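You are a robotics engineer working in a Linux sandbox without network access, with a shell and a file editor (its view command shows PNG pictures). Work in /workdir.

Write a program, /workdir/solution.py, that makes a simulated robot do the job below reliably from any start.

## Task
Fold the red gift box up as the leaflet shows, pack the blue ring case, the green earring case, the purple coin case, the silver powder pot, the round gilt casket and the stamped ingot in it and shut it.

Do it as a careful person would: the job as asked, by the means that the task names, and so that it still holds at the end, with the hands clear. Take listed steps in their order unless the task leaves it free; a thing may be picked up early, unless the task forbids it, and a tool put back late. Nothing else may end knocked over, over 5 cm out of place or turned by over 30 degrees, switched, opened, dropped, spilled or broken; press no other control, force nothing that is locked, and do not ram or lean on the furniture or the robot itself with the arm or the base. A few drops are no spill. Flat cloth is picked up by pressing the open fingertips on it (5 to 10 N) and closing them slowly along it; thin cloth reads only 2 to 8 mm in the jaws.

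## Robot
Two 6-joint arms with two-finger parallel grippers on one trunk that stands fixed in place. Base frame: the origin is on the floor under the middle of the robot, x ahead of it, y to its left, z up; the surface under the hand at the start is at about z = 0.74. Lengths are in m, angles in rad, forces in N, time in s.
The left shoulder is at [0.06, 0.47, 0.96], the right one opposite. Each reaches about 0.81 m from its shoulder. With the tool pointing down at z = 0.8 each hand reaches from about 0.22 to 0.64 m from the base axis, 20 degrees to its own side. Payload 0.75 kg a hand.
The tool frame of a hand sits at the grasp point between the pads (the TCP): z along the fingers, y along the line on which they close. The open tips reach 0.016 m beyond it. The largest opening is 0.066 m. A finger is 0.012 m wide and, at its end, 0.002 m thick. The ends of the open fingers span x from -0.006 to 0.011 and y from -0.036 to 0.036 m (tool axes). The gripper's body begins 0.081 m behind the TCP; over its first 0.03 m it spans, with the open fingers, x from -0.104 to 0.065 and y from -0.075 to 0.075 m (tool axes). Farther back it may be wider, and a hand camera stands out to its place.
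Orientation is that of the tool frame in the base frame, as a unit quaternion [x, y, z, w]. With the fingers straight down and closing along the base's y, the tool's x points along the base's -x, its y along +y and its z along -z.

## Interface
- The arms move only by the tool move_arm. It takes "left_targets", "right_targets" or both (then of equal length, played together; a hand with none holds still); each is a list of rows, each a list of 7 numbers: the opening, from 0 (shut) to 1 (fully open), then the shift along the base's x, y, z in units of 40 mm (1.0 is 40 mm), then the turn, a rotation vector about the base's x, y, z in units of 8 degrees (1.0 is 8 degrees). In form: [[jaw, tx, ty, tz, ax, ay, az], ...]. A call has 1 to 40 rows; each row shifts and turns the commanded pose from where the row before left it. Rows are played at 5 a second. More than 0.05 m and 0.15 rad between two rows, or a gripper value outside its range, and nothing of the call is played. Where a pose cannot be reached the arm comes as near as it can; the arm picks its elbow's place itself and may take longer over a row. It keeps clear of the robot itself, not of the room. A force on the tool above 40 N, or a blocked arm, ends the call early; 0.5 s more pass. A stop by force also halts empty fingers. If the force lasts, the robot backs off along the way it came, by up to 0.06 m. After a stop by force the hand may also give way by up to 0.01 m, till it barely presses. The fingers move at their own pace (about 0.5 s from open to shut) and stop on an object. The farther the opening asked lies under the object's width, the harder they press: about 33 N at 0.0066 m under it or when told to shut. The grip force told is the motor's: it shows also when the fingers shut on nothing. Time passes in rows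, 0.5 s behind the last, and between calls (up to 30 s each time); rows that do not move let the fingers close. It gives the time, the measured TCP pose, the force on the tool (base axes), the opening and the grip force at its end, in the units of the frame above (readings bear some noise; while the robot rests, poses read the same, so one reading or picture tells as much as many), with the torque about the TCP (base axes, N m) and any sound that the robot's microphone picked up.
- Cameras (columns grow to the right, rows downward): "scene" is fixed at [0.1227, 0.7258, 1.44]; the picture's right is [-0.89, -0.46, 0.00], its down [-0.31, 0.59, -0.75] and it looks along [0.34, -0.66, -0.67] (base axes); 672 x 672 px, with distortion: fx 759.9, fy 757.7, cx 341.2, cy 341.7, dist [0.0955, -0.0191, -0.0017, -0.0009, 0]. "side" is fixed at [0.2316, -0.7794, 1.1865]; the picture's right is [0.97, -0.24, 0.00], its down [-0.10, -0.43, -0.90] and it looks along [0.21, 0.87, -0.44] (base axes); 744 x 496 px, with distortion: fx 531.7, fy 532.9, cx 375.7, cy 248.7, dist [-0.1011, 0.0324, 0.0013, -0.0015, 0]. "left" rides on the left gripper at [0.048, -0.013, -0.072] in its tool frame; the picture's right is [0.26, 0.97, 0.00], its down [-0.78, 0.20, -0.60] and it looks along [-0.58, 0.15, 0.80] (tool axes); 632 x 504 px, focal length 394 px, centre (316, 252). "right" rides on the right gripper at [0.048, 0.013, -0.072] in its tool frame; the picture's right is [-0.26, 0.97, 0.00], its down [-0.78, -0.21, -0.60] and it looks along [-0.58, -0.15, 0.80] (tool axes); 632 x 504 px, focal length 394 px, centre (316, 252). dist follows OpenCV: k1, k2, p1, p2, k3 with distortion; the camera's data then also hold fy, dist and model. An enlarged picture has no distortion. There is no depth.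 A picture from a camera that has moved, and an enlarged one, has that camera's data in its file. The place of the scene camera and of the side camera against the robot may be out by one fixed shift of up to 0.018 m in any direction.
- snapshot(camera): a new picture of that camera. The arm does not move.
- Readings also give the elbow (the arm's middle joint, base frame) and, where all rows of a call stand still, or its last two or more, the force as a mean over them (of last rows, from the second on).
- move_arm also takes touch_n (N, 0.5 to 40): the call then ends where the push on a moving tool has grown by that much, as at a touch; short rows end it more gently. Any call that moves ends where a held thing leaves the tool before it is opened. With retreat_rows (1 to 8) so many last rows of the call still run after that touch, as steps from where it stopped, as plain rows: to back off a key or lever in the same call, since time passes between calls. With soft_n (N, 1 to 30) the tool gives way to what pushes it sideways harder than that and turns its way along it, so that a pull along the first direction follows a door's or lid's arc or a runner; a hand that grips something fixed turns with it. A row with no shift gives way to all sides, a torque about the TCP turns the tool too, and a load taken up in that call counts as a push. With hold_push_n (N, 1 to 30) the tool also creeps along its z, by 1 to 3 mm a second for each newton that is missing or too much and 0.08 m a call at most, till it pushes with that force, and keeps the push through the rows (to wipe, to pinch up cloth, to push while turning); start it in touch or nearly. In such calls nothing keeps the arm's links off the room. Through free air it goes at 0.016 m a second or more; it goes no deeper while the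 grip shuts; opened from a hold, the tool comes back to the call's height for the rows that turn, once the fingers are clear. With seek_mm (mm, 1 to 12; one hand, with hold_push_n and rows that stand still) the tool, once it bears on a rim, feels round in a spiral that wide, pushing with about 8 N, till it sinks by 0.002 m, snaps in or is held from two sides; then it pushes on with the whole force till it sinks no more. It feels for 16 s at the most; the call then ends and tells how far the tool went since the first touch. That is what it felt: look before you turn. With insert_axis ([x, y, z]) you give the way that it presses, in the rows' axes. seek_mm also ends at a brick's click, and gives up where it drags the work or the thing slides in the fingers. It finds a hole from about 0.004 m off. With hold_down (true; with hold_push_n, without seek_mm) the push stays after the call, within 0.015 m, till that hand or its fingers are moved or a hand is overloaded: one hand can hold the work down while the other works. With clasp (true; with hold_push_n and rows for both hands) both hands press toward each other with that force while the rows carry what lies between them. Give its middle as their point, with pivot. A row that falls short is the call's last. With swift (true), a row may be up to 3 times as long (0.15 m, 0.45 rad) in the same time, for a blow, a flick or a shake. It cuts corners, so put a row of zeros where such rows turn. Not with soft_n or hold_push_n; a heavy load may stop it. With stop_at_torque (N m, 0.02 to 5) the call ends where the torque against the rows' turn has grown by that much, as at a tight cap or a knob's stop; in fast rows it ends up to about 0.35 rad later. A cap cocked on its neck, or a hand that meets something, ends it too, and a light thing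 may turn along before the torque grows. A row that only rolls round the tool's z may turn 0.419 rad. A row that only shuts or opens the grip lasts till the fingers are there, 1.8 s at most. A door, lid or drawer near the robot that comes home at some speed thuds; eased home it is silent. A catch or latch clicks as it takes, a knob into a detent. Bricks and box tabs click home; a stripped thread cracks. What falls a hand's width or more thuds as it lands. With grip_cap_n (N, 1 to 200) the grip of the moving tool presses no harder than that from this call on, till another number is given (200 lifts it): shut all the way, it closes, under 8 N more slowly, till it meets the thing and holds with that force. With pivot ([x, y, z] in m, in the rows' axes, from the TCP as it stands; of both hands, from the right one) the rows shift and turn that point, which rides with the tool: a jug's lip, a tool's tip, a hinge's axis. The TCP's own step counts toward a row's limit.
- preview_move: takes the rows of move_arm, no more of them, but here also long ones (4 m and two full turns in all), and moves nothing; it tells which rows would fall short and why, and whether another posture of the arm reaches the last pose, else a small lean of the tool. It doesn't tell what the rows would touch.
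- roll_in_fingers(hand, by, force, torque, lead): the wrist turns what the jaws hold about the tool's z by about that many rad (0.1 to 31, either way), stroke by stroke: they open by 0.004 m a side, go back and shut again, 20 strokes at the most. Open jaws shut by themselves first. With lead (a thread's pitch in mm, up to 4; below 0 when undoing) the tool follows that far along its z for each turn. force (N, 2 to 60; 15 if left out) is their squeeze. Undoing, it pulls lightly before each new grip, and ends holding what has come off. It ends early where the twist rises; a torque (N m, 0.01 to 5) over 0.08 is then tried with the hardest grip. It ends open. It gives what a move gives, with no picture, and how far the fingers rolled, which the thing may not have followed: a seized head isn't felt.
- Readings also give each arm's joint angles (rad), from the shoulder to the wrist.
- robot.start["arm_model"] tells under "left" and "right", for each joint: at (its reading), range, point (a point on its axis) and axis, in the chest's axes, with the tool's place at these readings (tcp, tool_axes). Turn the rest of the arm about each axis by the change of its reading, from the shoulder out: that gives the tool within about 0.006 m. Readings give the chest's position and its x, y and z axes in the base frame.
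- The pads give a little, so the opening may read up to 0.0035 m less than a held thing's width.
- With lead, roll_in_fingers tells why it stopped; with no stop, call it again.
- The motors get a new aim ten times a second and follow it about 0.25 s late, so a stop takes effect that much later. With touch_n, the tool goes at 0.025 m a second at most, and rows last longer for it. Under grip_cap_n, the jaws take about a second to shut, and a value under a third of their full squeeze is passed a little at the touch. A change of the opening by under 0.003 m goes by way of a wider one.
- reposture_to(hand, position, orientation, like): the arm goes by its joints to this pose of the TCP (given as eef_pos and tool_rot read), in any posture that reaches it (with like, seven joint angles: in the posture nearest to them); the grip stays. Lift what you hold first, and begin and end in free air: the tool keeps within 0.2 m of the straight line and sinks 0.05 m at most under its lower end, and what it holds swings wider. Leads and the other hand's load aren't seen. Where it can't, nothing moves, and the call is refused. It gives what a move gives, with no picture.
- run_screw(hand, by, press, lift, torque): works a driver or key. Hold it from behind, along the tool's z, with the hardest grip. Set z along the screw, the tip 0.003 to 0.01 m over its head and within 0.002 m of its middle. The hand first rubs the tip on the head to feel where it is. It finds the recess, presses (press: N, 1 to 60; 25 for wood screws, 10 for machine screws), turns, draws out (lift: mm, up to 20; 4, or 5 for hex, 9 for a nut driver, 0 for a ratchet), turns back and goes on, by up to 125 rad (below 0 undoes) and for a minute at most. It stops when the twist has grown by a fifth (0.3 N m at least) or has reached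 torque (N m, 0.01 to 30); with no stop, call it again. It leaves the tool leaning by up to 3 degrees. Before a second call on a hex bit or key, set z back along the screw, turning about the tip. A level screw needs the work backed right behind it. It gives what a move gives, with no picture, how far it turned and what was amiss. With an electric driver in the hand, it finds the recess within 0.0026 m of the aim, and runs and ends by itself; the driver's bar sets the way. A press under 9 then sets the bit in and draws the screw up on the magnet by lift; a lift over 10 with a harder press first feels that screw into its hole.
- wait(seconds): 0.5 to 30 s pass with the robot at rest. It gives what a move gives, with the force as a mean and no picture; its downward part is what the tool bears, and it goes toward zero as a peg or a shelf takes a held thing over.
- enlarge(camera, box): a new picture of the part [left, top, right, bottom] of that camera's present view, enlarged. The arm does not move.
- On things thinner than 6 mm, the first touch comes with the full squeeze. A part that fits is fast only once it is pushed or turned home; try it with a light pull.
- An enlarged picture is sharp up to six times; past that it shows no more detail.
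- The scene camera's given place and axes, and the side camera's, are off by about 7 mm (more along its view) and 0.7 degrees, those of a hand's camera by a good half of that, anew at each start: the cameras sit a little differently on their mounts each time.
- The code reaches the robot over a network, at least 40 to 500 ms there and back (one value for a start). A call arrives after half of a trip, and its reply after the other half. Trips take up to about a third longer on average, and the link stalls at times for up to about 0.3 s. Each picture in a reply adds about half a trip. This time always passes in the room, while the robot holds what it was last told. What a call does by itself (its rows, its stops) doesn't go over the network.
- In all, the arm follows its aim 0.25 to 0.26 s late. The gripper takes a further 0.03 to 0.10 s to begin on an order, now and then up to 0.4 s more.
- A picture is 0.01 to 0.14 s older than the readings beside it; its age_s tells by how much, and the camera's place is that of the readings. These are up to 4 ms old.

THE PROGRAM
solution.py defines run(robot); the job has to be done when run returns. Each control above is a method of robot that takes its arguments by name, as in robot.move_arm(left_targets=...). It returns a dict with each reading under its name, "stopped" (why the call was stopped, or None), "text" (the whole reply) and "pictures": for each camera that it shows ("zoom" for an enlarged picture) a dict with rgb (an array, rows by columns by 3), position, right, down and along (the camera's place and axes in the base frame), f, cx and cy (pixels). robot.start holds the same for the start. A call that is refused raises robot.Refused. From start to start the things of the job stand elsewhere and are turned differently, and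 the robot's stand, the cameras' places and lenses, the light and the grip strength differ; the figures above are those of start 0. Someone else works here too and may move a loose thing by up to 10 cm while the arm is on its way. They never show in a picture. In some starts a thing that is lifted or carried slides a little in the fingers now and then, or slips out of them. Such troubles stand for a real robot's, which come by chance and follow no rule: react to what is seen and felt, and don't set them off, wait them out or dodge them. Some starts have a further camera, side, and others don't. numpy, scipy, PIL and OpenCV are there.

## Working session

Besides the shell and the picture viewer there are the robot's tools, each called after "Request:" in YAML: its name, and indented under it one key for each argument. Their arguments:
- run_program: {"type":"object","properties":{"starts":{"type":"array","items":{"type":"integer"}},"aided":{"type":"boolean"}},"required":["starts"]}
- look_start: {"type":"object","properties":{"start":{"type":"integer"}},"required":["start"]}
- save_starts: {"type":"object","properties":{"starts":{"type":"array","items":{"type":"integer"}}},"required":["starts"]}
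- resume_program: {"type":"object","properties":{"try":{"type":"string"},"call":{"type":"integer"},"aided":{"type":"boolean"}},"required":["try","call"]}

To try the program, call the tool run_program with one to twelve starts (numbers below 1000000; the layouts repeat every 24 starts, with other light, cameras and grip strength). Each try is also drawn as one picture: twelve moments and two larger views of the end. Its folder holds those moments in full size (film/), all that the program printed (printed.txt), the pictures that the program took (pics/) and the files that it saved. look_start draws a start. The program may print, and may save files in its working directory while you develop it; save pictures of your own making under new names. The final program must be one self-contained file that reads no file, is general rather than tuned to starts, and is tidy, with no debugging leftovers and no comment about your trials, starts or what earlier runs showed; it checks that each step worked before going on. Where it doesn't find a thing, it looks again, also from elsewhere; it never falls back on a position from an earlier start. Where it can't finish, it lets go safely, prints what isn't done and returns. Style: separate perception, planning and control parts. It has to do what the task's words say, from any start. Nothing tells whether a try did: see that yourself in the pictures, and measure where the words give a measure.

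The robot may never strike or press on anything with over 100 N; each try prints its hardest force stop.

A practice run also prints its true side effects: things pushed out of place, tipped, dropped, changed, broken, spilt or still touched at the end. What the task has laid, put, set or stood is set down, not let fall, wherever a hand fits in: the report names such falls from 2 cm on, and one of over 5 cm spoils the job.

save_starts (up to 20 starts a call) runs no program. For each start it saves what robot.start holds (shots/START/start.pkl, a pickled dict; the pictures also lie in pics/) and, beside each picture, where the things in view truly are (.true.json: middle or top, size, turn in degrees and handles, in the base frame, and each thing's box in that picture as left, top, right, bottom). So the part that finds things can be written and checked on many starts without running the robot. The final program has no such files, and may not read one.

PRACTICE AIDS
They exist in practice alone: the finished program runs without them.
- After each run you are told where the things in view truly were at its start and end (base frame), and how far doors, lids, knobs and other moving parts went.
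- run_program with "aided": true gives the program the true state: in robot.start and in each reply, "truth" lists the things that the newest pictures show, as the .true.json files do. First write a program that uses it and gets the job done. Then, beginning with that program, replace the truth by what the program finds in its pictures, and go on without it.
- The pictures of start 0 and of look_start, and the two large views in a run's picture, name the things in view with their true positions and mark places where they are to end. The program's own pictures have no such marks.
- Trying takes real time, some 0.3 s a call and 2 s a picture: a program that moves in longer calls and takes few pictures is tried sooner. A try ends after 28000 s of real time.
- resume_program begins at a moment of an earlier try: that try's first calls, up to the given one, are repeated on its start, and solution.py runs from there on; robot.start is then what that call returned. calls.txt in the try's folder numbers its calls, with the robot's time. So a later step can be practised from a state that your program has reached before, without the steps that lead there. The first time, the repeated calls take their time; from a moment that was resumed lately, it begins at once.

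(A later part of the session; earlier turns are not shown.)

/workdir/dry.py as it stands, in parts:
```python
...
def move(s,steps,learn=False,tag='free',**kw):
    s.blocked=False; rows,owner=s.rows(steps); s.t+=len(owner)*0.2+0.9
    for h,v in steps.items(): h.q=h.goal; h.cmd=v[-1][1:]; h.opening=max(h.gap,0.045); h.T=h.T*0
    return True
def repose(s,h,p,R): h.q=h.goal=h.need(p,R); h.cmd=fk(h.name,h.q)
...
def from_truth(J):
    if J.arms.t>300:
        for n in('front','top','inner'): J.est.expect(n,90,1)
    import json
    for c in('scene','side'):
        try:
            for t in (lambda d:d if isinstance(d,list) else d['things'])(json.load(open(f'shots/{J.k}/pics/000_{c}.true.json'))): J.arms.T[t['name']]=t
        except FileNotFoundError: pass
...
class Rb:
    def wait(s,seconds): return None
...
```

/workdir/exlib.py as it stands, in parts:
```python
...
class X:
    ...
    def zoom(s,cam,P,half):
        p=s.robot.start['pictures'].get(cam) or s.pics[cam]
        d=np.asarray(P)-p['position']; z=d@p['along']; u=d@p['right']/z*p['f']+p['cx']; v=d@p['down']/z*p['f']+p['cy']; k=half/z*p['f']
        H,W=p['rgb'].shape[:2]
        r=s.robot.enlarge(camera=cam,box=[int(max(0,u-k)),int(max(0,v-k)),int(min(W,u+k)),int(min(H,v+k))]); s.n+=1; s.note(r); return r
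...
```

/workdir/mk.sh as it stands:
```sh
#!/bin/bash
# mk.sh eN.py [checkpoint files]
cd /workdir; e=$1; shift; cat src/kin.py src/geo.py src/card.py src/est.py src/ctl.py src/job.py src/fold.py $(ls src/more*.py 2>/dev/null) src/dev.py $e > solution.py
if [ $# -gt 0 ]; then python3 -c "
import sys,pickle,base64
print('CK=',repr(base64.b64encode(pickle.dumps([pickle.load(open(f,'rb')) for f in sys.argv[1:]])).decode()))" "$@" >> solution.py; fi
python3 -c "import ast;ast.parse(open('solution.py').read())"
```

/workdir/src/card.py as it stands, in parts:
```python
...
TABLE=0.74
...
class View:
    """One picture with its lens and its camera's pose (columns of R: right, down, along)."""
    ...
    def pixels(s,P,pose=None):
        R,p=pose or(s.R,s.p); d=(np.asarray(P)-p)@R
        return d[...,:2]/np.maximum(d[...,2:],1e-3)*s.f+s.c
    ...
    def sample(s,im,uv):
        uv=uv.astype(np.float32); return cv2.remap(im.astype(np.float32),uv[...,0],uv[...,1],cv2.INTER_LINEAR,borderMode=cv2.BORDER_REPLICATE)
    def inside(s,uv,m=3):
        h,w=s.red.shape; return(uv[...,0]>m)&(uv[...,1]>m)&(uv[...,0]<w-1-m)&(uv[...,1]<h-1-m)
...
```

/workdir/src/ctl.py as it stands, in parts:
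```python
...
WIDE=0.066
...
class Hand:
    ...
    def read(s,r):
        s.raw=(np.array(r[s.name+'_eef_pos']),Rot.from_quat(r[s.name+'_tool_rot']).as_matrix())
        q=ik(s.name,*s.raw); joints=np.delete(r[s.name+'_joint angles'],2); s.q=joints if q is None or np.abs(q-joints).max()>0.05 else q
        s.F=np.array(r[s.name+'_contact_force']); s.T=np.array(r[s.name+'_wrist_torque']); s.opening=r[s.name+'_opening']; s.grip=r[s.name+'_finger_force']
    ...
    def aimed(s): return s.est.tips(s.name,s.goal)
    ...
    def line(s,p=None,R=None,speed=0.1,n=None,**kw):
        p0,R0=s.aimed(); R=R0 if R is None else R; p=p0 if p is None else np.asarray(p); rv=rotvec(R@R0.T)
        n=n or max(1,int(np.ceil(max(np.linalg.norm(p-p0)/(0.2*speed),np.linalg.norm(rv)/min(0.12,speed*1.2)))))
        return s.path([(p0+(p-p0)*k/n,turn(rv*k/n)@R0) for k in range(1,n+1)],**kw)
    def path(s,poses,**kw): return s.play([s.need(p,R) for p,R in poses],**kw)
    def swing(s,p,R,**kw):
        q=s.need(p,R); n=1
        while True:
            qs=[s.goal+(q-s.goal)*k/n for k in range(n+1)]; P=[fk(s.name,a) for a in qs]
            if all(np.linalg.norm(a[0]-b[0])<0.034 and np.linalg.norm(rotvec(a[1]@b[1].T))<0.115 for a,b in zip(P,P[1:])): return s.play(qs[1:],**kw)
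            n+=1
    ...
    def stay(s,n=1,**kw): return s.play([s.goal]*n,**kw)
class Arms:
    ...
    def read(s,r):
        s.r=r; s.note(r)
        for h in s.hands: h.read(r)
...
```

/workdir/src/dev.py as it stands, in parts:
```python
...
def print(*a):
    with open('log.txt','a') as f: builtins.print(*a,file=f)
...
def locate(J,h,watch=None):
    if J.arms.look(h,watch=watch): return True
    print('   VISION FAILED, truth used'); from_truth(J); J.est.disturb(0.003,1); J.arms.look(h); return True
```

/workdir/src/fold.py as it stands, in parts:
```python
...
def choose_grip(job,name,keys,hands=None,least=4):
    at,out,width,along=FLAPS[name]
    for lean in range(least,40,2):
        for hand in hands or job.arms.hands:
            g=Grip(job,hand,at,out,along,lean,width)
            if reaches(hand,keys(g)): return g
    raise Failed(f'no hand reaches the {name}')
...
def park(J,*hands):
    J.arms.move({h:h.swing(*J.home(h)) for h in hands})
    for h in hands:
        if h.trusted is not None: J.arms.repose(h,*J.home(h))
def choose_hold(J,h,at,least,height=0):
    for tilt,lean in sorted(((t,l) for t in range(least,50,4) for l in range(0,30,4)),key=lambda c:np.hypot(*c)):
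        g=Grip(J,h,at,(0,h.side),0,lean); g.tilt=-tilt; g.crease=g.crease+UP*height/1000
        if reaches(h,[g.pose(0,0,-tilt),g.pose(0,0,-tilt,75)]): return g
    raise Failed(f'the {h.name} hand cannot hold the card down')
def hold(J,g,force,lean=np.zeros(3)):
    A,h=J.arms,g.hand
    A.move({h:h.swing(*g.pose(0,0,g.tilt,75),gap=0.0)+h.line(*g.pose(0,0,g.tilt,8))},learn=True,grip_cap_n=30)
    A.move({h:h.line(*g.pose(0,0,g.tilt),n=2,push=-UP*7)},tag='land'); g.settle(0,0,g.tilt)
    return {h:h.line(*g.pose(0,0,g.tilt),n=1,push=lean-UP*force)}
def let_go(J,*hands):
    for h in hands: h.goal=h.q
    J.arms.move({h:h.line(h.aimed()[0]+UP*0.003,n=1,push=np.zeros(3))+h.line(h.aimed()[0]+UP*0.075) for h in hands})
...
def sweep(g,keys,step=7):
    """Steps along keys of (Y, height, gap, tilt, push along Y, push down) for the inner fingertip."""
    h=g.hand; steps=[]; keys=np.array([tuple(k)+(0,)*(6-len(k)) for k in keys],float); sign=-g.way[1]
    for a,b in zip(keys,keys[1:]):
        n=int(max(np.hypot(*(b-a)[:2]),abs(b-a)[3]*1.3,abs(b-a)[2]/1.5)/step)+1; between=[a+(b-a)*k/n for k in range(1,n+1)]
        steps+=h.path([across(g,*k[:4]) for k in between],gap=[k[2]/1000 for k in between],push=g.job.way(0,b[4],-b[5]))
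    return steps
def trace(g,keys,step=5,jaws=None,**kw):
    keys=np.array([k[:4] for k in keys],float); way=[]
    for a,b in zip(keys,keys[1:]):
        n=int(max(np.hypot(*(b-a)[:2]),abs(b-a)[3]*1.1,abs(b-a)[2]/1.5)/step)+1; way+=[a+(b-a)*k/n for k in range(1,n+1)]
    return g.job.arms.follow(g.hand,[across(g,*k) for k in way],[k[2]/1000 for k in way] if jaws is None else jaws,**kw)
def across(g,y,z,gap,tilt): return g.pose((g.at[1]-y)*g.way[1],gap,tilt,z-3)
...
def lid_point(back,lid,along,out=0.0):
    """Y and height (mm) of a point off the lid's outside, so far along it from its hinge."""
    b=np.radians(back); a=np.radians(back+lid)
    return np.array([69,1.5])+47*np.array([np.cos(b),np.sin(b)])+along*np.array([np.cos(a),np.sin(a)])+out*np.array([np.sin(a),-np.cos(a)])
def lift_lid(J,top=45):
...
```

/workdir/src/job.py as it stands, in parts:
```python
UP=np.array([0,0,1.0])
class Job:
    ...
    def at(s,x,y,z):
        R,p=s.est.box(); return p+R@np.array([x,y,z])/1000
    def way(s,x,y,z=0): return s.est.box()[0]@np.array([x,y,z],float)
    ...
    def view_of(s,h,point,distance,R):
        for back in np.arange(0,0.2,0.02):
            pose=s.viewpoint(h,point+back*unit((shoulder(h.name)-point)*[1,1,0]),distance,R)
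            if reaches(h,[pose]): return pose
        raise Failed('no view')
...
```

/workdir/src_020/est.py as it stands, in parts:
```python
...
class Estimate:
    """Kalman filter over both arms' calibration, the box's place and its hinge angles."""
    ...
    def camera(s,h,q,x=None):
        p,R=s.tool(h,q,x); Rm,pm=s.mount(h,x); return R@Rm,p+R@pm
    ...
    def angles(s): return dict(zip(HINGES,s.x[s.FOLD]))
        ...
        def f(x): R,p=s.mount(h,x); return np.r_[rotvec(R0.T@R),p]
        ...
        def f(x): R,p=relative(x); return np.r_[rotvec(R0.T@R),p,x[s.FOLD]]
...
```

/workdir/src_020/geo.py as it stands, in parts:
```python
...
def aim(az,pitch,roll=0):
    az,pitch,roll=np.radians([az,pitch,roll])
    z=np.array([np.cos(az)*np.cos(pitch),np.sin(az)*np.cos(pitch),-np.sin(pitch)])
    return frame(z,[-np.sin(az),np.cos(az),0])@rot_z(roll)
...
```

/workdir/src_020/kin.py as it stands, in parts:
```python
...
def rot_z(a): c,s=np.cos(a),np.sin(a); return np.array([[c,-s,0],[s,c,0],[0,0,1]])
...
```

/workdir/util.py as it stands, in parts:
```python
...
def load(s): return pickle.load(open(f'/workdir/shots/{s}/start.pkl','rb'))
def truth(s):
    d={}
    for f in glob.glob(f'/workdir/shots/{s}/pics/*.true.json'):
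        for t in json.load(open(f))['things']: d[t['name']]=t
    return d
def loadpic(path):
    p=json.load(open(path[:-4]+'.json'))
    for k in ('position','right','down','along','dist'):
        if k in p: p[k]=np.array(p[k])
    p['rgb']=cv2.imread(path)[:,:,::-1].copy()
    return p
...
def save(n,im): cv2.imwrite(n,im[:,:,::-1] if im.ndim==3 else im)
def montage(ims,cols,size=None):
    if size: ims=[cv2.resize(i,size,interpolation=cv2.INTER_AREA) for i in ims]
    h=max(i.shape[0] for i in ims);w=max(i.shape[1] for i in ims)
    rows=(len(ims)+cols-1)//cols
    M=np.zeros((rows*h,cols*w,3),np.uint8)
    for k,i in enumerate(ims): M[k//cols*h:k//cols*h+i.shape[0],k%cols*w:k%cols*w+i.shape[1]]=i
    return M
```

```bash
cd /workdir && cat > src/more2.py <<'E'
def lower_key(y,z,gap,tilt): return y-gap*np.cos(np.radians(tilt)),z-gap*np.sin(np.radians(tilt)),gap,tilt
def lid_keys():
    on=lambda back,lid,along,gap,tilt:lower_key(*lid_point(back,lid,along,1.5),gap,tilt)
    enter=[lower_key(y,z,66,-52) for y,z in((275,90),(262,7),(225,7))]
    up=[enter[-1],on(14,2,98,66,-52),on(28,9,94,66,-52),on(44,19,92,66,-52),on(62,30,93,60,-52),on(77,42,97,50,-50),on(88,54,102,46,-48)]
    down=[up[-1],on(90,63,104,36,-46),on(90,72,105,14,-43),on(90,80,106,0,-40)]
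    home=[down[-1],on(90,86,108,0,-38),on(90,90.5,110,0,-36)]
    return enter,up,down,home
def shut_lid(J,f):
    A,E,L,R=J.arms,J.est,J.left,J.right; enter,up,down,home=lid_keys()
    g=choose_grip(J,'flap',lambda g:[across(g,*k) for k in enter+up+down+home],[L],0); print('== shut',g.lean,f.lean)
    A.move({L:L.swing(*across(g,*enter[0]),gap=WIDE)},learn=True,grip_cap_n=30); A.move({L:sweep(g,enter[:2],14)},learn=True); A.move({L:sweep(g,enter[1:])},tag='enter')
    for i in range(0,6,2): trace(g,up[i:i+3],8,chunk=3,most=10,tag='up')
    A.zoom('side',J.at(0,0,70),0.14)
    for i in range(3): trace(g,down[i:i+2],5,most=12,tag='down'); A.zoom('side',J.at(0,-20,50),0.11)
    R.goal=R.q; p=R.aimed()[0]; A.move({R:R.line(p+J.way(0,-0.002,0.003),n=2,push=np.zeros(3))+R.line(p+J.way(0,-0.03,0.012))+R.line(p+J.way(0,-0.06,0.05))},tag='away')
    trace(g,home,4,most=15,tag='home',exact=True); A.zoom('side',J.at(0,-20,50),0.11)
    L.strain=np.zeros(6); L.goal=L.q; A.move({L:L.stay(2,push=-UP*15)+L.stay(15)},tag='press')
    A.move({L:L.stay(2,push=np.zeros(3))+L.line(L.aimed()[0]+J.way(0,0.002,0.015),speed=0.03)},tag='ease'); A.zoom('side',J.at(0,-20,50),0.11)
    A.move({L:L.line(L.aimed()[0]+J.way(0,0.03,0.04),speed=0.05)},tag='ease'); A.move({L:L.line(L.aimed()[0]+J.way(0,0.06,0.07))},tag='off')
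E
cat > e17.py <<'E'
def stage(f,*a):
    try: f(*a)
    except Failed as e: print('FAILED',e)
def relook(J):
    A=J.arms
    for h in A.hands: A.move({h:h.swing(*J.view_of(h,J.at(0,0,0),0.27,aim(-45*h.side,75)),gap=WIDE)},learn=True); locate(J,h); park(J,h)
def job(J):
    A,E=J.arms,J.est; L,R=A.hands
    for h in A.hands: A.repose(h,*J.home(h))
    from_truth(J); A.report(L,'begin'); A.zoom('side',J.at(0,0,0),0.45); A.report(L,'begin'); relook(J); a=E.angles()
    if a['front']<80: return
    g=choose_hold(J,R,(0,-63),30,48.5); A.move(hold(J,g,12),tag='seat12')
    for F in(20,27,32): A.move({R:R.stay(2,push=-UP*F)+R.stay(4)},tag=f'seat{F}')
    A.zoom('side',J.at(0,-60,30),0.1); let_go(J,R); A.report(R,'seated'); park(J,R)
    for h,name,slot in((R,'stamped ingot',(-52,24)),(R,'purple coin case',(52,-22)),(R,'round gilt casket',(0,-22)),(L,'blue ring case',(52,28)),(L,'green earring case',(0,28)),(L,'silver powder pot',(-52,-24))):
        if name in A.T:
            stage(pack,J,h,dict(A.T[name],round=name[-3:] in('pot','ket')),slot)
            if name[-3:] in('ket','pot'): park(J,h)
    relook(J); f=choose_hold(J,R,(0,-57),44,47); A.move(hold(J,f,12),tag='held')
    lift_lid(J,55); shut_lid(J,f); park(J,L,R)
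    for _ in range(3): A.read(J.robot.wait(seconds=4)); A.zoom('side',J.at(0,20,50),0.15); A.report(L,'end')
    print('clicks',A.clicks)
def run(robot):
    J=Job(robot); J.k=5; st=pickle.loads(base64.b64decode(CK))[0]; J.arms.cams={k:{**{a:np.array(b) for a,b in p.items()},'shape':(496,744) if k=='side' else(672,672)} for k,p in st.pop('cams').items()}; J.est.__dict__.update(st)
    J.P=dict(a1=11,a2=14,F=19,N=13,tilt=50,Fw=21,end=18,sw=33,ear=157,drag=6,pull=4,side=154)
    try: job(J)
    except Exception as e:
        import traceback; print(traceback.format_exc()[-900:])
E
./mk.sh e17.py tmp/ck17.pkl; sed -i 's/if J.arms.t>300:/if J.arms.t>300 or "CK" in G:/' dry.py; python3 dry.py 5
```

```text
5 pack stamped ingot  pack purple coin case  pack round gilt casket  pack blue ring case  pack green earring case  pack silver powder pot  lift lid 6 shut 0 0 []
```

Request:
resume_program:
  try: "022_start5"
  call: 308
  aided: true

```text
start 5: the program ran to its end; ended at 644 s after 12 calls; force stops 0; side effects: none; picture: runs/023_start5/film.png
truly, at the start (base frame, m): red gift box middle [0.456, -0.042, 0.741], turned 3.0 degrees; blue ring case middle [0.622, 0.405, 0.75], turned 167.0 degrees; red gift box inside top [0.456, -0.041, 0.743], turned 3.0 degrees; green earring case middle [0.334, 0.342, 0.749], turned 64.0 degrees; purple coin case middle [0.418, -0.273, 0.748], turned 38.0 degrees; silver powder pot middle [0.409, 0.334, 0.75], turned -176.0 degrees; round gilt casket middle [0.585, -0.263, 0.75], turned -178.0 degrees; stamped ingot middle [0.425, -0.357, 0.748], turned -3.0 degrees; red gift box left front ear middle [0.341, -0.143, 0.741], turned to -0.0 degrees (shut 90.0, open 0.0); red gift box left side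 middle [0.336, -0.049, 0.741], turned to 0.0 degrees (shut 90.0, open 0.0); red gift box lid middle [0.446, 0.138, 0.741], turned to -0.0 degrees (shut 90.0, open 0.0); red gift box left lid wing middle [0.337, 0.135, 0.741], turned to 0.0 degrees (shut 90.0, open 0.0); red gift box lid flap middle [0.442, 0.221, 0.741], turned to 0.0 degrees (shut 90.0, open 0.0); red gift box back wall middle [0.451, 0.05, 0.741], turned to -0.0 degrees (shut 90.0, open 0.0); red gift box front wall middle [0.461, -0.135, 0.741], turned to -0.0 degrees (shut 90.0, open 0.0); red gift box left back ear middle [0.331, 0.043, 0.741], turned to 0.0 degrees (shut 90.0, open 0.0)
truly, at the end (base frame, m): red gift box middle [0.352, 0.004, 0.742], turned 2.0 degrees; blue ring case middle [0.622, 0.405, 0.75], turned 167.0 degrees; red gift box inside top [0.352, 0.006, 0.743], turned 2.0 degrees; green earring case middle [0.317, 0.361, 0.749], turned 34.0 degrees; purple coin case middle [0.512, -0.291, 0.748], turned 37.0 degrees; silver powder pot middle [0.405, 0.356, 0.75], turned 167.0 degrees; round gilt casket middle [0.585, -0.263, 0.75], turned -178.0 degrees; stamped ingot middle [0.425, -0.357, 0.748], turned -3.0 degrees; red gift box lid flap middle [0.343, 0.267, 0.742], turned to 0.4 degrees (shut 90.0, open 0.0); red gift box lid middle [0.346, 0.184, 0.741], turned to 0.1 degrees (shut 90.0, open 0.0); red gift box left lid wing middle [0.236, 0.183, 0.742], turned to 0.3 degrees (shut 90.0, open 0.0); red gift box right lid wing middle [0.455, 0.191, 0.742], turned to 0.7 degrees (shut 90.0, open 0.0); red gift box inner wall middle [0.357, -0.142, 0.742], turned to 0.1 degrees (shut 90.0, open 0.0); red gift box wall top middle [0.357, -0.116, 0.742], turned to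 -0.1 degrees (shut 90.0, open 0.0); red gift box back wall middle [0.349, 0.097, 0.742], turned to -0.1 degrees (shut 90.0, open 0.0); red gift box left front ear middle [0.248, -0.093, 0.764], turned to -19.0 degrees (shut 90.0, open 0.0)
truly, parts that move: red gift box left front ear turns from 90 (shut) to 0 (open) degrees: -0 at the start, -45.1 to 0.2 on the way, -19 at the end; red gift box left side turns from 90 (shut) to 0 (open) degrees: 0 at the start, 0 to 153.2 on the way, 86.2 at the end; red gift box lid turns from 90 (shut) to 0 (open) degrees: -0 at the start, -0.3 to 0.1 on the way, 0.1 at the end; red gift box left lid wing turns from 90 (shut) to 0 (open) degrees: 0 at the start, 0 to 0.3 on the way, 0.3 at the end; red gift box lid flap turns from 90 (shut) to 0 (open) degrees: 0 at the start, 0 to 0.4 on the way, 0.4 at the end; red gift box back wall turns from 90 (shut) to 0 (open) degrees: -0 at the start, -0.2 to 0.3 on the way, -0.1 at the end; red gift box front wall turns from 90 (shut) to 0 (open) degrees: -0 at the start, -0.1 to 0.7 on the way, 0 at the end; red gift box left back ear turns from 90 (shut) to 0 (open) degrees: 0 at the start, -45.6 to 0.2 on the way, -19.3 at the end
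```

```bash
cd /workdir; ls src runs | tail -22; cat lib.py util.py; ls runs/022_start9/pics | head -30 | tr '\n' ' '
```

```text
021_start6
021_start8
021_start9
022_start0
022_start2
022_start20
022_start5
022_start8
022_start9
023_start5

src:
card.py
ctl.py
dev.py
est.py
fold.py
geo.py
job.py
kin.py
more1.py
more2.py
import os
for f in ('kin','geo','card','est','ctl','job','fold'): exec(open(f'/workdir/src/{f}.py').read())
from util import *
np.set_printoptions(precision=3,suppress=True,linewidth=200)
def overlay(v,cam,angles,k=1,info=None):
    im=cv2.resize(v.rgb,None,fx=k,fy=k,interpolation=cv2.INTER_CUBIC).copy()
    idx,uv,n=outline(v,cam,panel_poses(angles))
    for p in uv: cv2.circle(im,tuple(np.round(((p+0.5)*k-0.5)*16).astype(int).tolist()),16,(0,255,255),-1,cv2.LINE_AA,4)
    return im
import numpy as np, cv2, json, pickle, glob
def load(s): return pickle.load(open(f'/workdir/shots/{s}/start.pkl','rb'))
def truth(s):
    d={}
    for f in glob.glob(f'/workdir/shots/{s}/pics/*.true.json'):
        for t in json.load(open(f))['things']: d[t['name']]=t
    return d
def loadpic(path):
    p=json.load(open(path[:-4]+'.json'))
    for k in ('position','right','down','along','dist'):
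        if k in p: p[k]=np.array(p[k])
    p['rgb']=cv2.imread(path)[:,:,::-1].copy()
    return p
def proj(p,P):
    P=np.asarray(P,float)-p['position']
    x=P@p['right'];y=P@p['down'];z=P@p['along']
    x=x/z;y=y/z
    if p.get('dist') is not None:
        k1,k2,p1,p2,k3=p['dist']; r2=x*x+y*y; g=1+k1*r2+k2*r2*r2+k3*r2**3
        x,y=x*g+2*p1*x*y+p2*(r2+2*x*x), y*g+p1*(r2+2*y*y)+2*p2*x*y
    return np.stack([x*p['f']+p['cx'],y*p.get('fy',p['f'])+p['cy']],-1)
def topdown(p,c,yaw,xr,yr,res,z=0.743):
    xs=np.arange(xr[0],xr[1],res); ys=np.arange(yr[0],yr[1],res)
    X,Y=np.meshgrid(xs,ys)
    cs,sn=np.cos(yaw),np.sin(yaw)
    P=np.stack([c[0]+cs*X-sn*Y,c[1]+sn*X+cs*Y,np.full_like(X,z)],-1)
    uv=proj(p,P).astype(np.float32)-0.5
    return cv2.remap(p['rgb'],uv[...,0],uv[...,1],cv2.INTER_LINEAR)
def save(n,im): cv2.imwrite(n,im[:,:,::-1] if im.ndim==3 else im)
def montage(ims,cols,size=None):
    if size: ims=[cv2.resize(i,size,interpolation=cv2.INTER_AREA) for i in ims]
    h=max(i.shape[0] for i in ims);w=max(i.shape[1] for i in ims)
    rows=(len(ims)+cols-1)//cols
    M=np.zeros((rows*h,cols*w,3),np.uint8)
    for k,i in enumerate(ims): M[k//cols*h:k//cols*h+i.shape[0],k%cols*w:k%cols*w+i.shape[1]]=i
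    return M
000_left.json 000_left.png 000_right.json 000_right.png 000_scene.json 000_scene.png 000_side.json 000_side.png 005_left.json 005_left.png 006_right.json 006_right.png 009_left.json 009_left.png 010_right.json 010_right.png 013_left.json 013_left.png 015_right.json 015_right.png 018_left.json 018_left.png 019_right.json 019_right.png 021_left.json 021_left.png 022_right.json 022_right.png 025_left.json 025_left.png 
```

```bash
cd /workdir && python3 - <<'E'
from util import *
import re
ims=[]
for run in('022_start9','022_start20','021_start14'):
    fs=sorted(f for f in glob.glob(f'runs/{run}/pics/*.png') if f.endswith(('left.png','right.png')) and '/000_' not in f)[8:14]
    ims+=[loadpic(f)['rgb'] for f in fs]
save('tmp/m.png',montage(ims,6,(316,252)))
E
python3 - <<'E'
import sys; sys.path.insert(0,'/workdir')
from util import *
import numpy as np
for s in range(24):
    T=truth(s); b=T['red gift box']
    print(s,b['centre'][:2],b['yaw'],' '.join(f"{n.split()[0][:3]}({t['centre'][0]:.2f},{t['centre'][1]:.2f})" for n,t in sorted(T.items()) if 'gift' not in n))
E
```

```text
0 [0.438, -0.005] 19.0 blu(0.55,0.46) gre(0.59,0.24) pur(0.34,-0.35) rou(0.39,-0.26) sil(0.44,0.35) sta(0.49,-0.25)
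1 [0.475, 0.004] -6.0 blu(0.58,0.39) gre(0.32,0.22) pur(0.57,-0.33) rou(0.38,-0.24) sil(0.43,0.34) sta(0.37,-0.33)
2 [0.425, 0.047] -24.0 blu(0.47,0.39) gre(0.37,0.37) pur(0.48,-0.19) rou(0.55,-0.20) sil(0.45,0.47) sta(0.36,-0.40)
3 [0.447, -0.121] -11.0 blu(0.54,0.22) gre(0.40,0.40) pur(0.44,-0.36) rou(0.42,-0.47) sil(0.36,0.33) sta(0.54,-0.37)
4 [0.447, -0.114] 13.0 blu(0.50,0.23) gre(0.58,0.24) pur(0.47,-0.47) rou(0.48,-0.40) sil(0.38,0.29) sta(0.30,-0.22)
5 [0.456, -0.042] 3.0 blu(0.62,0.41) gre(0.33,0.34) pur(0.42,-0.27) rou(0.58,-0.26) sil(0.41,0.33) sta(0.42,-0.36)
6 [0.455, -0.005] 2.0 blu(0.34,0.33) gre(0.56,0.36) pur(0.41,-0.26) rou(0.56,-0.21) sil(0.45,0.34) sta(0.51,-0.30)
7 [0.461, -0.071] 20.0 blu(0.38,0.28) gre(0.39,0.41) pur(0.39,-0.42) rou(0.32,-0.29) sil(0.54,0.38) sta(0.64,-0.41)
8 [0.455, 0.085] 25.0 blu(0.51,0.39) gre(0.40,0.51) pur(0.53,-0.33) rou(0.43,-0.14) sil(0.63,0.44) sta(0.53,-0.18)
9 [0.419, -0.042] 7.0 blu(0.66,0.36) gre(0.48,0.42) pur(0.40,-0.42) rou(0.57,-0.29) sil(0.42,0.37) sta(0.46,-0.25)
10 [0.429, -0.106] -8.0 blu(0.50,0.43) gre(0.59,0.19) pur(0.42,-0.43) rou(0.61,-0.28) sil(0.43,0.25) sta(0.43,-0.33)
11 [0.479, 0.035] 2.0 blu(0.54,0.42) gre(0.44,0.38) pur(0.38,-0.20) rou(0.68,-0.36) sil(0.37,0.36) sta(0.46,-0.31)
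12 [0.473, -0.032] 22.0 blu(0.46,0.32) gre(0.54,0.28) pur(0.42,-0.43) rou(0.34,-0.39) sil(0.65,0.27) sta(0.55,-0.42)
13 [0.467, -0.121] 14.0 blu(0.34,0.21) gre(0.43,0.38) pur(0.63,-0.39) rou(0.71,-0.33) sil(0.61,0.20) sta(0.46,-0.39)
14 [0.454, -0.03] -10.0 blu(0.50,0.30) gre(0.35,0.31) pur(0.35,-0.32) rou(0.50,-0.47) sil(0.46,0.44) sta(0.45,-0.26)
15 [0.455, -0.056] 7.0 blu(0.41,0.31) gre(0.58,0.32) pur(0.59,-0.37) rou(0.34,-0.39) sil(0.50,0.35) sta(0.43,-0.29)
16 [0.433, -0.053] 17.0 blu(0.52,0.23) gre(0.63,0.28) pur(0.57,-0.37) rou(0.40,-0.29) sil(0.36,0.41) sta(0.56,-0.29)
17 [0.425, -0.102] -8.0 blu(0.43,0.28) gre(0.48,0.40) pur(0.34,-0.32) rou(0.41,-0.38) sil(0.53,0.25) sta(0.48,-0.41)
18 [0.467, -0.01] 10.0 blu(0.46,0.42) gre(0.65,0.31) pur(0.36,-0.25) rou(0.55,-0.30) sil(0.44,0.34) sta(0.42,-0.34)
19 [0.431, -0.095] 25.0 blu(0.54,0.30) gre(0.53,0.19) pur(0.69,-0.43) rou(0.60,-0.34) sil(0.36,0.36) sta(0.46,-0.35)
20 [0.45, -0.073] -2.0 blu(0.61,0.30) gre(0.45,0.32) pur(0.37,-0.41) rou(0.67,-0.33) sil(0.40,0.39) sta(0.50,-0.34)
21 [0.431, -0.061] 13.0 blu(0.56,0.42) blu(0.40,-0.81) gre(0.45,0.38) pur(0.60,-0.26) rou(0.47,-0.44) sil(0.36,0.35) sta(0.72,-0.22)
22 [0.485, 0.01] -6.0 blu(0.43,0.34) gre(0.54,0.36) pur(0.65,-0.35) rou(0.44,-0.20) sil(0.59,0.44) sta(0.53,-0.30)
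23 [0.439, 0.069] -11.0 blu(0.37,0.42) gre(0.69,0.32) pur(0.44,-0.27) rou(0.52,-0.26) sil(0.56,0.43) sta(0.34,-0.19)
```

View /workdir/tmp/m.png

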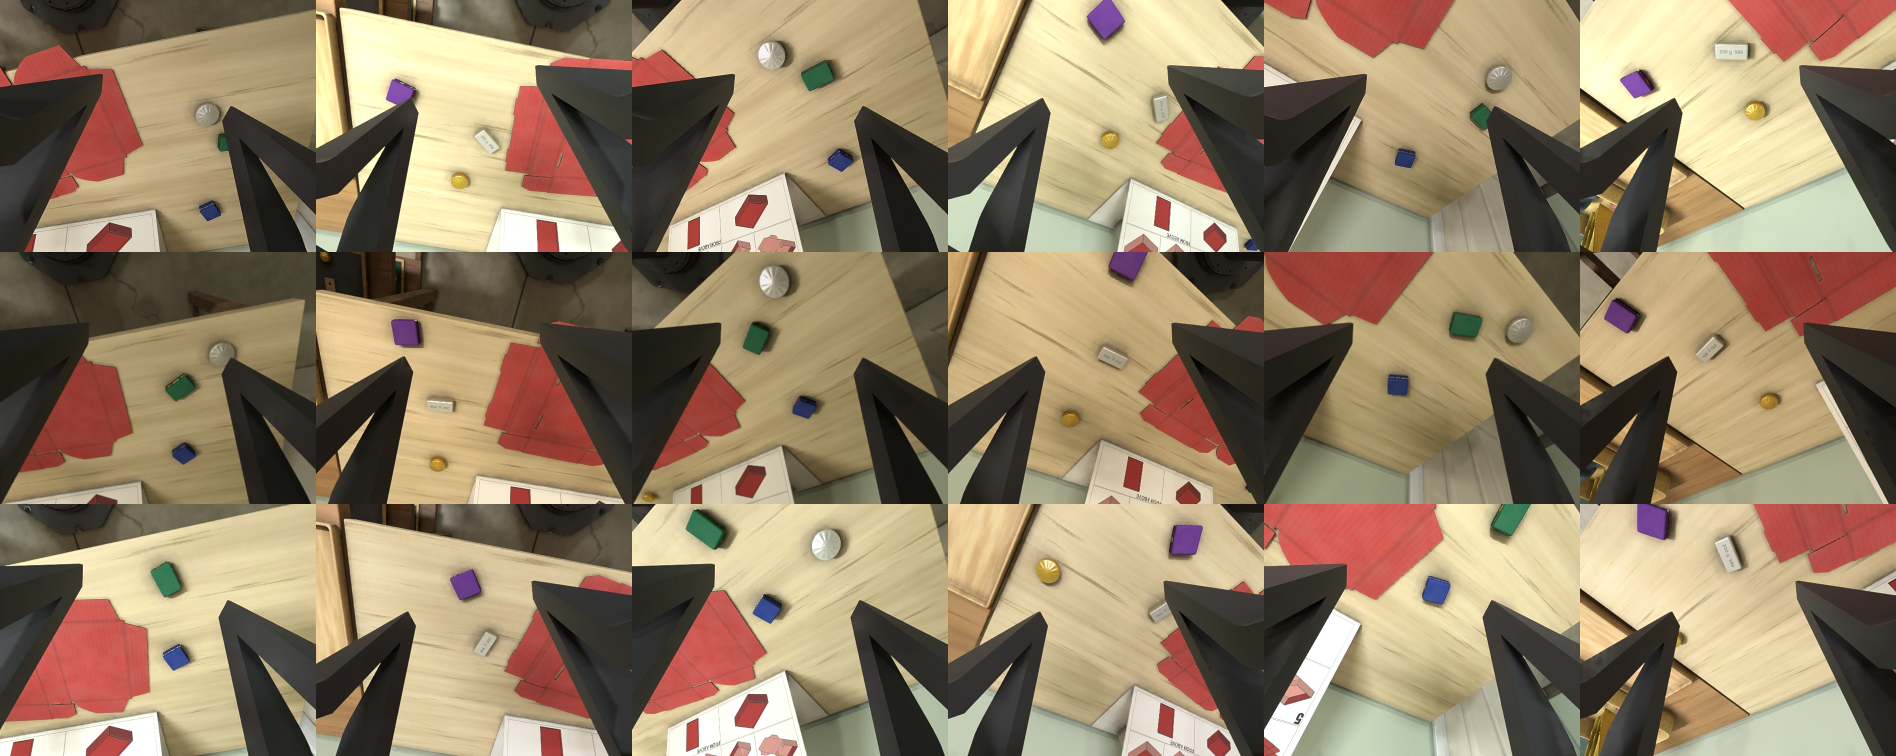

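```bash
cd /workdir && cat tmp/rl.py | head -20; cat > tmp/ld.py <<'E'
import pickle,glob
def looks(run):
    L=[]
    with open(f'/workdir/runs/{run}/looks.pkl','rb') as f:
        while True:
            try: L.append(pickle.load(f))
            except EOFError: break
    fs=sorted((f for f in glob.glob(f'/workdir/runs/{run}/pics/*.png') if f.endswith(('left.png','right.png')) and '/000_' not in f),key=lambda f:int(f.split('/')[-1].split('_')[0]))
    for l,f in zip(L,fs): l['file']=f; assert l['h'] in f,(l['h'],f)
    return L
E
cat > tmp/col.py <<'E'
import sys; sys.path[:0]=['/workdir','/workdir/tmp']
from lib import *
from ld import looks
import os,collections
S=collections.defaultdict(list)
for run in sorted(os.listdir('runs')):
    if run[:3] not in('021','022'): continue
    T=truth(int(run.split('start')[1]))
    for l in looks(run):
        if l['watch']!='table': continue
        E=Estimate(); E.__dict__.update(l['est']); v=View(loadpic(l['file'])); cam=E.camera(l['h'],l['q'])
        im=np.log(cv2.GaussianBlur(v.rgb.astype(np.float32),(0,0),0.8)+4); c=np.stack([im[...,0]-im[...,1],im[...,2]-im[...,1],im[...,1]],-1)
        X,Y=np.meshgrid(np.arange(.34,.62,.005),np.arange(-.44,.44,.005)); uv=v.pixels(np.stack([X,Y,X*0+TABLE],-1),cam); ok=v.inside(uv)&(v.sample(v.red|v.blind,uv)==0)
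        W=v.sample(c,uv)[ok]; w=np.median(W,0); S['woodabs'].append(w[None]); S['wood'].append(W[::20]-w)
        for n,t in T.items():
            if 'gift' in n or abs(t['centre'][1])>.6: continue
            g=np.stack(np.meshgrid(np.arange(-6,7,2),np.arange(-6,7,2)),-1)/1000; uv=v.pixels(np.concatenate([g+t['centre'][:2],np.full((7,7,1),TABLE+t['size'][2])],-1),cam)
            if v.inside(uv).all() and (n.split()[0] in('blue','green','purple') or v.sample(v.blind,uv).max()==0): 
                x=v.sample(c,uv).reshape(-1,3)-w
                S[n].append(np.median(x,0)[None])
for n,a in S.items():
    a=np.vstack(a); print(n,len(a)); print(np.percentile(a,[1,10,25,50,75,90,99],axis=0).T.round(2))
E
python3 tmp/col.py
```

```text
import sys; sys.path.insert(0,'/workdir')
from lib import *
import time,re
def looks(d):
    L=[]
    with open(d+'/looks.pkl','rb') as f:
        while True:
            try: L.append(pickle.load(f))
            except EOFError: break
    return L
for s in sys.argv[2:]:
    d=f'/workdir/runs/{sys.argv[1]}_start{s}'; L=looks(d); pics=[f for f in sorted(glob.glob(d+'/pics/*.png')) if f.endswith(('left.png','right.png')) and '/000_' not in f]
    log={int(l.split()[0][1:]):l for l in open(d+'/log.txt') if ' look ' in l}; out=[]
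    for k,f in zip(L,pics):
        if k['watch'] in(None,'table'): continue
        E=Estimate(); E.__dict__.update(k['est']); v=View(loadpic(f)); ok=E.see_box(k['h'],k['q'],v,k['watch']); m=re.search(re.escape(k['watch'])+r'=(-?\d+)',log[k['n']].split('|')[1])
        out.append(f"{k['watch']}:{'' if ok else 'FAIL'}{E.shown[1][k['watch']]:.0f}/{m.group(1) if m else '?'}({E.own[0]}/{E.own[1]})")
    print(s,' '.join(out))
woodabs 96
[[ 0.07  0.08  0.1   0.12  0.14  0.15  0.18]
 [-0.41 -0.34 -0.31 -0.28 -0.25 -0.24 -0.24]
 [ 4.99  5.08  5.13  5.16  5.22  5.31  5.45]]
wood 12006
[[-0.08 -0.01 -0.   -0.    0.01  0.01  0.38]
 [-0.11 -0.03 -0.01  0.    0.01  0.03  0.89]
 [-1.07 -0.15 -0.06  0.    0.05  0.08  0.15]]
blue ring case 48
[[-0.34 -0.34 -0.33 -0.33 -0.32 -0.21 -0.07]
 [ 0.22  0.71  0.84  0.85  0.86  0.88  0.89]
 [-1.54 -1.15 -1.12 -1.06 -1.02 -0.98 -0.96]]
green earring case 48
[[-0.82 -0.81 -0.8  -0.79 -0.78 -0.34 -0.04]
 [-0.11 -0.11 -0.1  -0.1  -0.08  0.02  0.22]
 [-1.6  -1.04 -0.62 -0.6  -0.58 -0.56 -0.52]]
silver powder pot 36
[[-0.11 -0.09 -0.08 -0.08 -0.08 -0.08 -0.07]
 [ 0.1   0.13  0.13  0.15  0.16  0.2   0.24]
 [-0.24 -0.22 -0.18 -0.12 -0.05  0.14  0.25]]
purple coin case 45
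[[-0.04  0.16  0.39  0.4   0.41  0.41  0.42]
 [-0.01  0.43  0.98  0.99  1.    1.01  1.03]
 [-1.3  -1.2  -1.14 -1.09 -1.02 -0.97  0.02]]
round gilt casket 38
[[ 0.1   0.1   0.11  0.11  0.12  0.13  0.14]
 [-0.74 -0.71 -0.71 -0.69 -0.67 -0.65 -0.6 ]
 [-0.37 -0.35 -0.34 -0.27 -0.24 -0.19 -0.16]]
stamped ingot 42
[[-0.1  -0.09 -0.08 -0.08 -0.08 -0.08 -0.07]
 [ 0.14  0.14  0.15  0.15  0.16  0.17  0.22]
 [-0.12 -0.1  -0.07 -0.01  0.03  0.06  0.27]]
```

```bash
cd /workdir && cat > src/more3.py <<'E'
from collections import namedtuple
Kind = namedtuple('Kind', 'length width height round tint')
ITEMS = {
    'stamped ingot': Kind(50, 24, 16, False, (-0.08, 0.15)),
    'purple coin case': Kind(40, 40, 16, False, (0.40, 1.00)),
    'round gilt casket': Kind(37, 37, 20, True, (0.11, -0.69)),
    'blue ring case': Kind(38, 38, 20, False, (-0.33, 0.85)),
    'green earring case': Kind(46, 32, 18, False, (-0.80, -0.10)),
    'silver powder pot': Kind(40, 40, 20, True, (-0.08, 0.15)),
}
Sighting = namedtuple('Sighting', 'name at yaw quality')


def footprint(kind, yaw):
    """Corners (m) of an item's outline about its middle."""
    if kind.round:
        around = np.linspace(0, 2 * np.pi, 24, endpoint=False)
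        return np.c_[np.cos(around), np.sin(around)] * kind.length / 2000
    corners = np.array([[1, 1], [-1, 1], [-1, -1], [1, -1]]) * [kind.length, kind.width] / 2000
    return corners @ rot_z(yaw)[:2, :2].T


def plane_grid(xs, ys, z):
    x, y = np.meshgrid(xs, ys, indexing='ij')
    return np.stack([x, y, np.full_like(x, z)], -1)


class TableView:
    """A picture's colours as tints against the wood of the table."""

    def __init__(self, view, camera):
        self.view, self.camera = view, camera
        logs = np.log(cv2.GaussianBlur(view.rgb.astype(np.float32), (0, 0), 0.8) + 4)
        colour = np.stack([logs[..., 0] - logs[..., 1], logs[..., 2] - logs[..., 1], logs[..., 1]], -1)
        self.glare = view.rgb[..., 0] >= 253
        woody = (np.abs(colour[..., 0] - 0.12) < 0.15) & (np.abs(colour[..., 1] + 0.33) < 0.2) & ~view.blind & ~self.glare
        samples, seen = self.flat(np.dstack([colour, woody]), plane_grid(np.arange(0.3, 0.75, 0.004), np.arange(-0.5, 0.55, 0.004), TABLE))
        samples = samples[seen & (samples[..., 3] > 0.99)]
        colour = colour - (np.median(samples[:, :3], 0) if len(samples) > 50 else [0.12, -0.28, 5.15])
        self.tint, self.shade = colour[..., :2], colour[..., 2]
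        self.wood = (np.linalg.norm(self.tint, axis=-1) < 0.085) & (self.shade > -0.6) | self.glare & (self.tint[..., 0] < 0.2)

    def flat(self, image, points):
        """The image's values at points of a level plane, and which of them are in view."""
        uv = self.view.pixels(points, self.camera)
        ahead = (points - self.camera[1]) @ self.camera[0][:, 2] > 0.02
        return self.view.sample(image, uv), self.view.inside(uv) & ahead

    def likeness(self, kind):
        """For each pixel: 1 where it has the item's colour, -1 where it hasn't, 0 where that can't be told."""
        size = np.linalg.norm(kind.tint)
        along = self.tint @ np.array(kind.tint) / size
        across = np.abs(self.tint @ np.array([-kind.tint[1], kind.tint[0]]) / size)
        fits = across < 0.06 + 0.4 * along
        if size < 0.3:
            fits &= (self.shade > -0.6) & (along < 0.5) & ~self.view.blind
        else:
            fits &= (along > 0.42 * size) | ~self.view.blind
        like = np.where(fits, np.clip(4 * along / size - 2, -1, 1), -1)
        return np.where(self.view.blind & (like < 0), 0, like).astype(np.float32)

    def fit_item(self, name, like, near):
        """The best place of an item's silhouette within 2 cm of near."""
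        kind, reach, half = ITEMS[name], 20, 45
        steps = np.arange(-reach - half, reach + half + 1) / 1000
        middle = np.r_[near, TABLE + kind.height / 2000]
        layers, seen = self.flat(np.dstack([like, self.wood | self.view.red]), plane_grid(near[0] + steps, near[1] + steps, middle[2]))
        evidence, ground = layers[..., 0] * seen, layers[..., 1] * seen
        eye, best = self.camera[1] - middle, None
        for yaw in np.radians([0] if kind.round else np.arange(0, 90 if kind.length == kind.width else 180, 3)):
            corners = np.vstack([eye[:2] + (footprint(kind, yaw) - eye[:2]) * eye[2] / (eye[2] - z) for z in (-kind.height / 2000, kind.height / 2000)])
            shape = np.zeros((2 * half + 1, 2 * half + 1), np.float32)
            cv2.fillConvexPoly(shape, cv2.convexHull(np.round((corners[:, ::-1] * 1000 + half) * 16).astype(np.int32)), 1.0, shift=4)
            score = cv2.GaussianBlur(cv2.matchTemplate(evidence, shape, cv2.TM_CCORR), (0, 0), 1.5) / shape.sum()
            if best is None or score.max() > best[0]:
                best = score.max(), np.unravel_index(score.argmax(), score.shape), yaw, shape
        score, (i, j), yaw, shape = best
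        window = np.s_[i:i + 2 * half + 1, j:j + 2 * half + 1]
        rim = cv2.dilate(shape, cv2.getStructuringElement(cv2.MORPH_ELLIPSE, (17, 17))) > shape
        spill = np.clip(evidence[window][rim], 0, 1).sum() / shape.sum()
        quality = score - 1.5 * spill - max(0, 0.5 - ground[window][rim].mean())
        return Sighting(name, near + (np.array([i, j]) - reach) / 1000, yaw, quality)

    def find(self, name):
        """The likeliest sighting of an item, or None."""
        kind, step = ITEMS[name], 0.003
        xs, ys = np.arange(0.24, 0.82, step), np.arange(-0.58, 0.66, step)
        like = self.likeness(kind)
        evidence, seen = self.flat(like, plane_grid(xs, ys, TABLE + kind.height / 2000))
        evidence = np.clip(evidence, 0, 1) * seen
        blobs = cv2.GaussianBlur(evidence, (0, 0), 3.5) - cv2.GaussianBlur(evidence, (0, 0), 11)
        peaks = np.argwhere((blobs == cv2.dilate(blobs, np.ones((13, 13)))) & (blobs > 0.25))
        twins = [other for other in ITEMS if ITEMS[other].tint == kind.tint]
        found = [max((self.fit_item(twin, like, np.array([xs[i], ys[j]])) for twin in twins), key=lambda s: s.quality)
                 for i, j in sorted(peaks, key=lambda p: -blobs[tuple(p)])[:4]]
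        return max((s for s in found if s.name == name and s.quality > 0.45), key=lambda s: s.quality, default=None)
E
sed -i "s/for f in ('kin','geo','card','est','ctl','job','fold')/for f in ('kin','geo','card','est','ctl','job','fold','more1','more2','more3')/" lib.py
cat > tmp/it.py <<'E'
import sys; sys.path[:0]=['/workdir','/workdir/tmp']
from lib import *
from ld import looks
import os,time
for run in sorted(os.listdir('runs')):
    if run[:3] not in('021','022'): continue
    T=truth(int(run.split('start')[1])); out={n:[] for n in ITEMS}; t0=time.time()
    for l in looks(run):
        if l['watch']!='table': continue
        E=Estimate(); E.__dict__.update(l['est']); tv=TableView(View(loadpic(l['file'])),E.camera(l['h'],l['q']))
        for n,k in ITEMS.items():
            s=tv.find(n)
            if s:
                per=90 if k.length==k.width else 180
                out[n].append(f"{np.linalg.norm(s.at-T[n]['centre'][:2])*1000:.0f}"+('' if k.round else f"/{(np.degrees(s.yaw)-T[n]['yaw']+per/2)%per-per/2:.0f}")+f"q{s.quality*10:.0f}")
    print(run[4:],' | '.join(n[:3]+' '+' '.join(v) for n,v in out.items()),f'{time.time()-t0:.1f}s')
E
python3 tmp/it.py
```

```text
start0 sta 489/31q5 4/4q5 | pur 2/-4q7 3/-1q6 3/-4q6 | rou 1q5 | blu 6/-17q6 4/10q5 | gre 4/13q6 3/1q6 6/-5q6 | sil 4q5 5q7 4q6 10.0s
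start11 sta 14/3q5 10/0q5 | pur 12/-5q6 | rou 9q5 | blu 7/3q6 7/9q6 | gre 11/-6q6 7/-3q7 12/3q6 | sil 7q7 8q8 350q6 7q6 11.4s
start14 sta 2/3q5 | pur 4/-3q7 5/0q6 4/12q6 | rou  | blu 6/-10q6 9/8q7 5/5q6 | gre 6/1q7 8/4q7 | sil 6q8 10.5s
start2 sta 4/3q5 3/3q6 | pur 4/-16q6 5/-1q7 | rou 7q5 4q5 | blu 2/4q5 1/4q8 2/-8q5 | gre 2/-1q8 3/-1q8 1/2q7 | sil 601q6 4q8 11.8s
start20 sta 252/0q6 5/0q5 2/6q5 | pur 3/5q6 2/-10q6 | rou 1q5 | blu 7/-20q7 7/16q7 7/1q7 | gre 9/-14q7 7/1q7 6/-2q7 | sil 10q6 6q8 384q6 4q5 12.5s
start23 sta  | pur 8/7q7 6/-2q7 6/1q7 | rou 8q5 6q5 9q5 | blu 6/-5q8 7/4q7 | gre 8/-14q6 8/-14q6 9/7q7 | sil 6q5 216q6 11.0s
start5 sta 5/-3q5 2/0q5 4/3q5 | pur 2/4q6 3/1q7 | rou 0q5 | blu 4/10q6 0/-2q5 1/-17q7 | gre 4/-1q8 2/-4q7 4/-1q7 | sil 1q6 1q7 282q5 3q6 10.0s
start6 sta 6/0q5 | pur 4/-1q6 4/-1q8 | rou 2q5 4q6 | blu 3/1q7 5/-2q7 4/1q7 | gre 5/-3q6 7/3q7 4/12q7 | sil 1q5 4q6 238q6 2q6 10.2s
start8 sta 6/4q6 | pur 4/-17q5 4/10q6 4/10q6 | rou 1q5 | blu 4/-6q7 3/-9q7 | gre 2/9q7 1/-9q7 | sil  9.5s
start9 sta 6/1q5 | pur 5/-7q5 4/2q8 4/5q6 | rou  | blu 8/-10q7 5/2q7 6/5q7 | gre 6/-6q8 7/-15q6 | sil 5q5 4q7 286q5 4q5 11.0s
start0 sta 489/31q6 3/4q5 | pur 2/-4q7 3/-1q6 3/-4q6 | rou 2q5 | blu 5/1q6 7/10q6 | gre 5/16q6 5/1q6 6/-2q6 | sil 5q5 6q7 5q6 11.0s
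start2 sta 4/-3q5 4/3q6 | pur 4/-7q6 5/-1q7 | rou 4q5 | blu 1/4q8 1/-11q5 | gre 2/-4q8 3/-1q8 1/-1q7 | sil 599q5 4q8 10.8s
start20 sta 4/-6q5 3/6q5 | pur 2/2q6 2/2q5 5/-13q6 | rou  | blu 5/-23q7 6/19q7 8/1q7 | gre 8/-5q7 6/1q7 7/4q7 | sil 9q6 5q8 385q6 4q5 11.2s
start5 sta 5/-3q5 2/0q5 2/3q5 | pur 97/-11q5 98/7q6 97/4q7 | rou 1q5 | blu 5/13q5 0/-5q5 0/-17q7 | gre 4/-4q8 2/-4q7 4/-1q7 | sil 2q6 1q7 280q6 1q6 10.6s
start8 sta 6/4q6 | pur 5/-17q5 4/10q6 4/4q6 | rou 2q5 | blu 4/-6q7 3/-9q7 | gre 1/12q7 0/-9q7 | sil  9.9s
start9 sta 5/1q5 | pur 3/2q5 5/2q8 3/5q6 | rou  | blu 8/-10q7 3/2q6 7/8q7 | gre 5/6q8 9/-12q6 | sil 6q6 6q7 282q5 6q5 840q5 11.0s
```

```bash
cd /workdir && cat > tmp/iv.py <<'E'
import sys; sys.path[:0]=['/workdir','/workdir/tmp']
from lib import *
from ld import looks
ims=[]
for run in sys.argv[1:]:
    T=truth(int(run.split('start')[1]))
    for l in looks(run):
        if l['watch']!='table': continue
        E=Estimate(); E.__dict__.update(l['est']); v=View(loadpic(l['file'])); cam=E.camera(l['h'],l['q']); tv=TableView(v,cam)
        for n,k in ITEMS.items():
            f=tv.find(n); c=np.array(T[n]['centre'][:2]); cs=[c]+([f.at] if f and np.linalg.norm(f.at-c)>0.03 else [])
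            for c in cs:
                g=np.arange(-45,45.1,0.75)/1000; P=plane_grid(c[0]+g,c[1]+g,TABLE+k.height/2000); rgb,seen=tv.flat(v.rgb,P); like=tv.likeness(k)
                if not seen[60,60] or (tv.flat(v.blind,P)[0].mean()>0.5): continue
                s=tv.fit_item(n,like,c); ev=tv.flat(like,P)[0]; im=np.vstack([rgb,np.dstack([ev*127+128]*3)]).astype(np.uint8).copy()
                eye=cam[1]-np.r_[s.at,TABLE+k.height/2000]
                for z in(-k.height/2000,k.height/2000):
                    pts=(eye[:2]+(footprint(k,s.yaw)-eye[:2])*eye[2]/(eye[2]-z)+s.at-c)/0.00075+60
                    cv2.polylines(im,[np.round((pts[:,::-1]+[0,121])*16).astype(np.int32)],True,(255,0,0),1,cv2.LINE_AA,4)
                cv2.putText(im,f'{n[:3]} {s.quality:.2f}',(2,12),0,0.45,(0,0,255),1); ims.append(im)
save('tmp/m.png',montage(ims[:45],15))
E
python3 tmp/iv.py 022_start20 022_start9 021_start23
```

```text
(no output)
```

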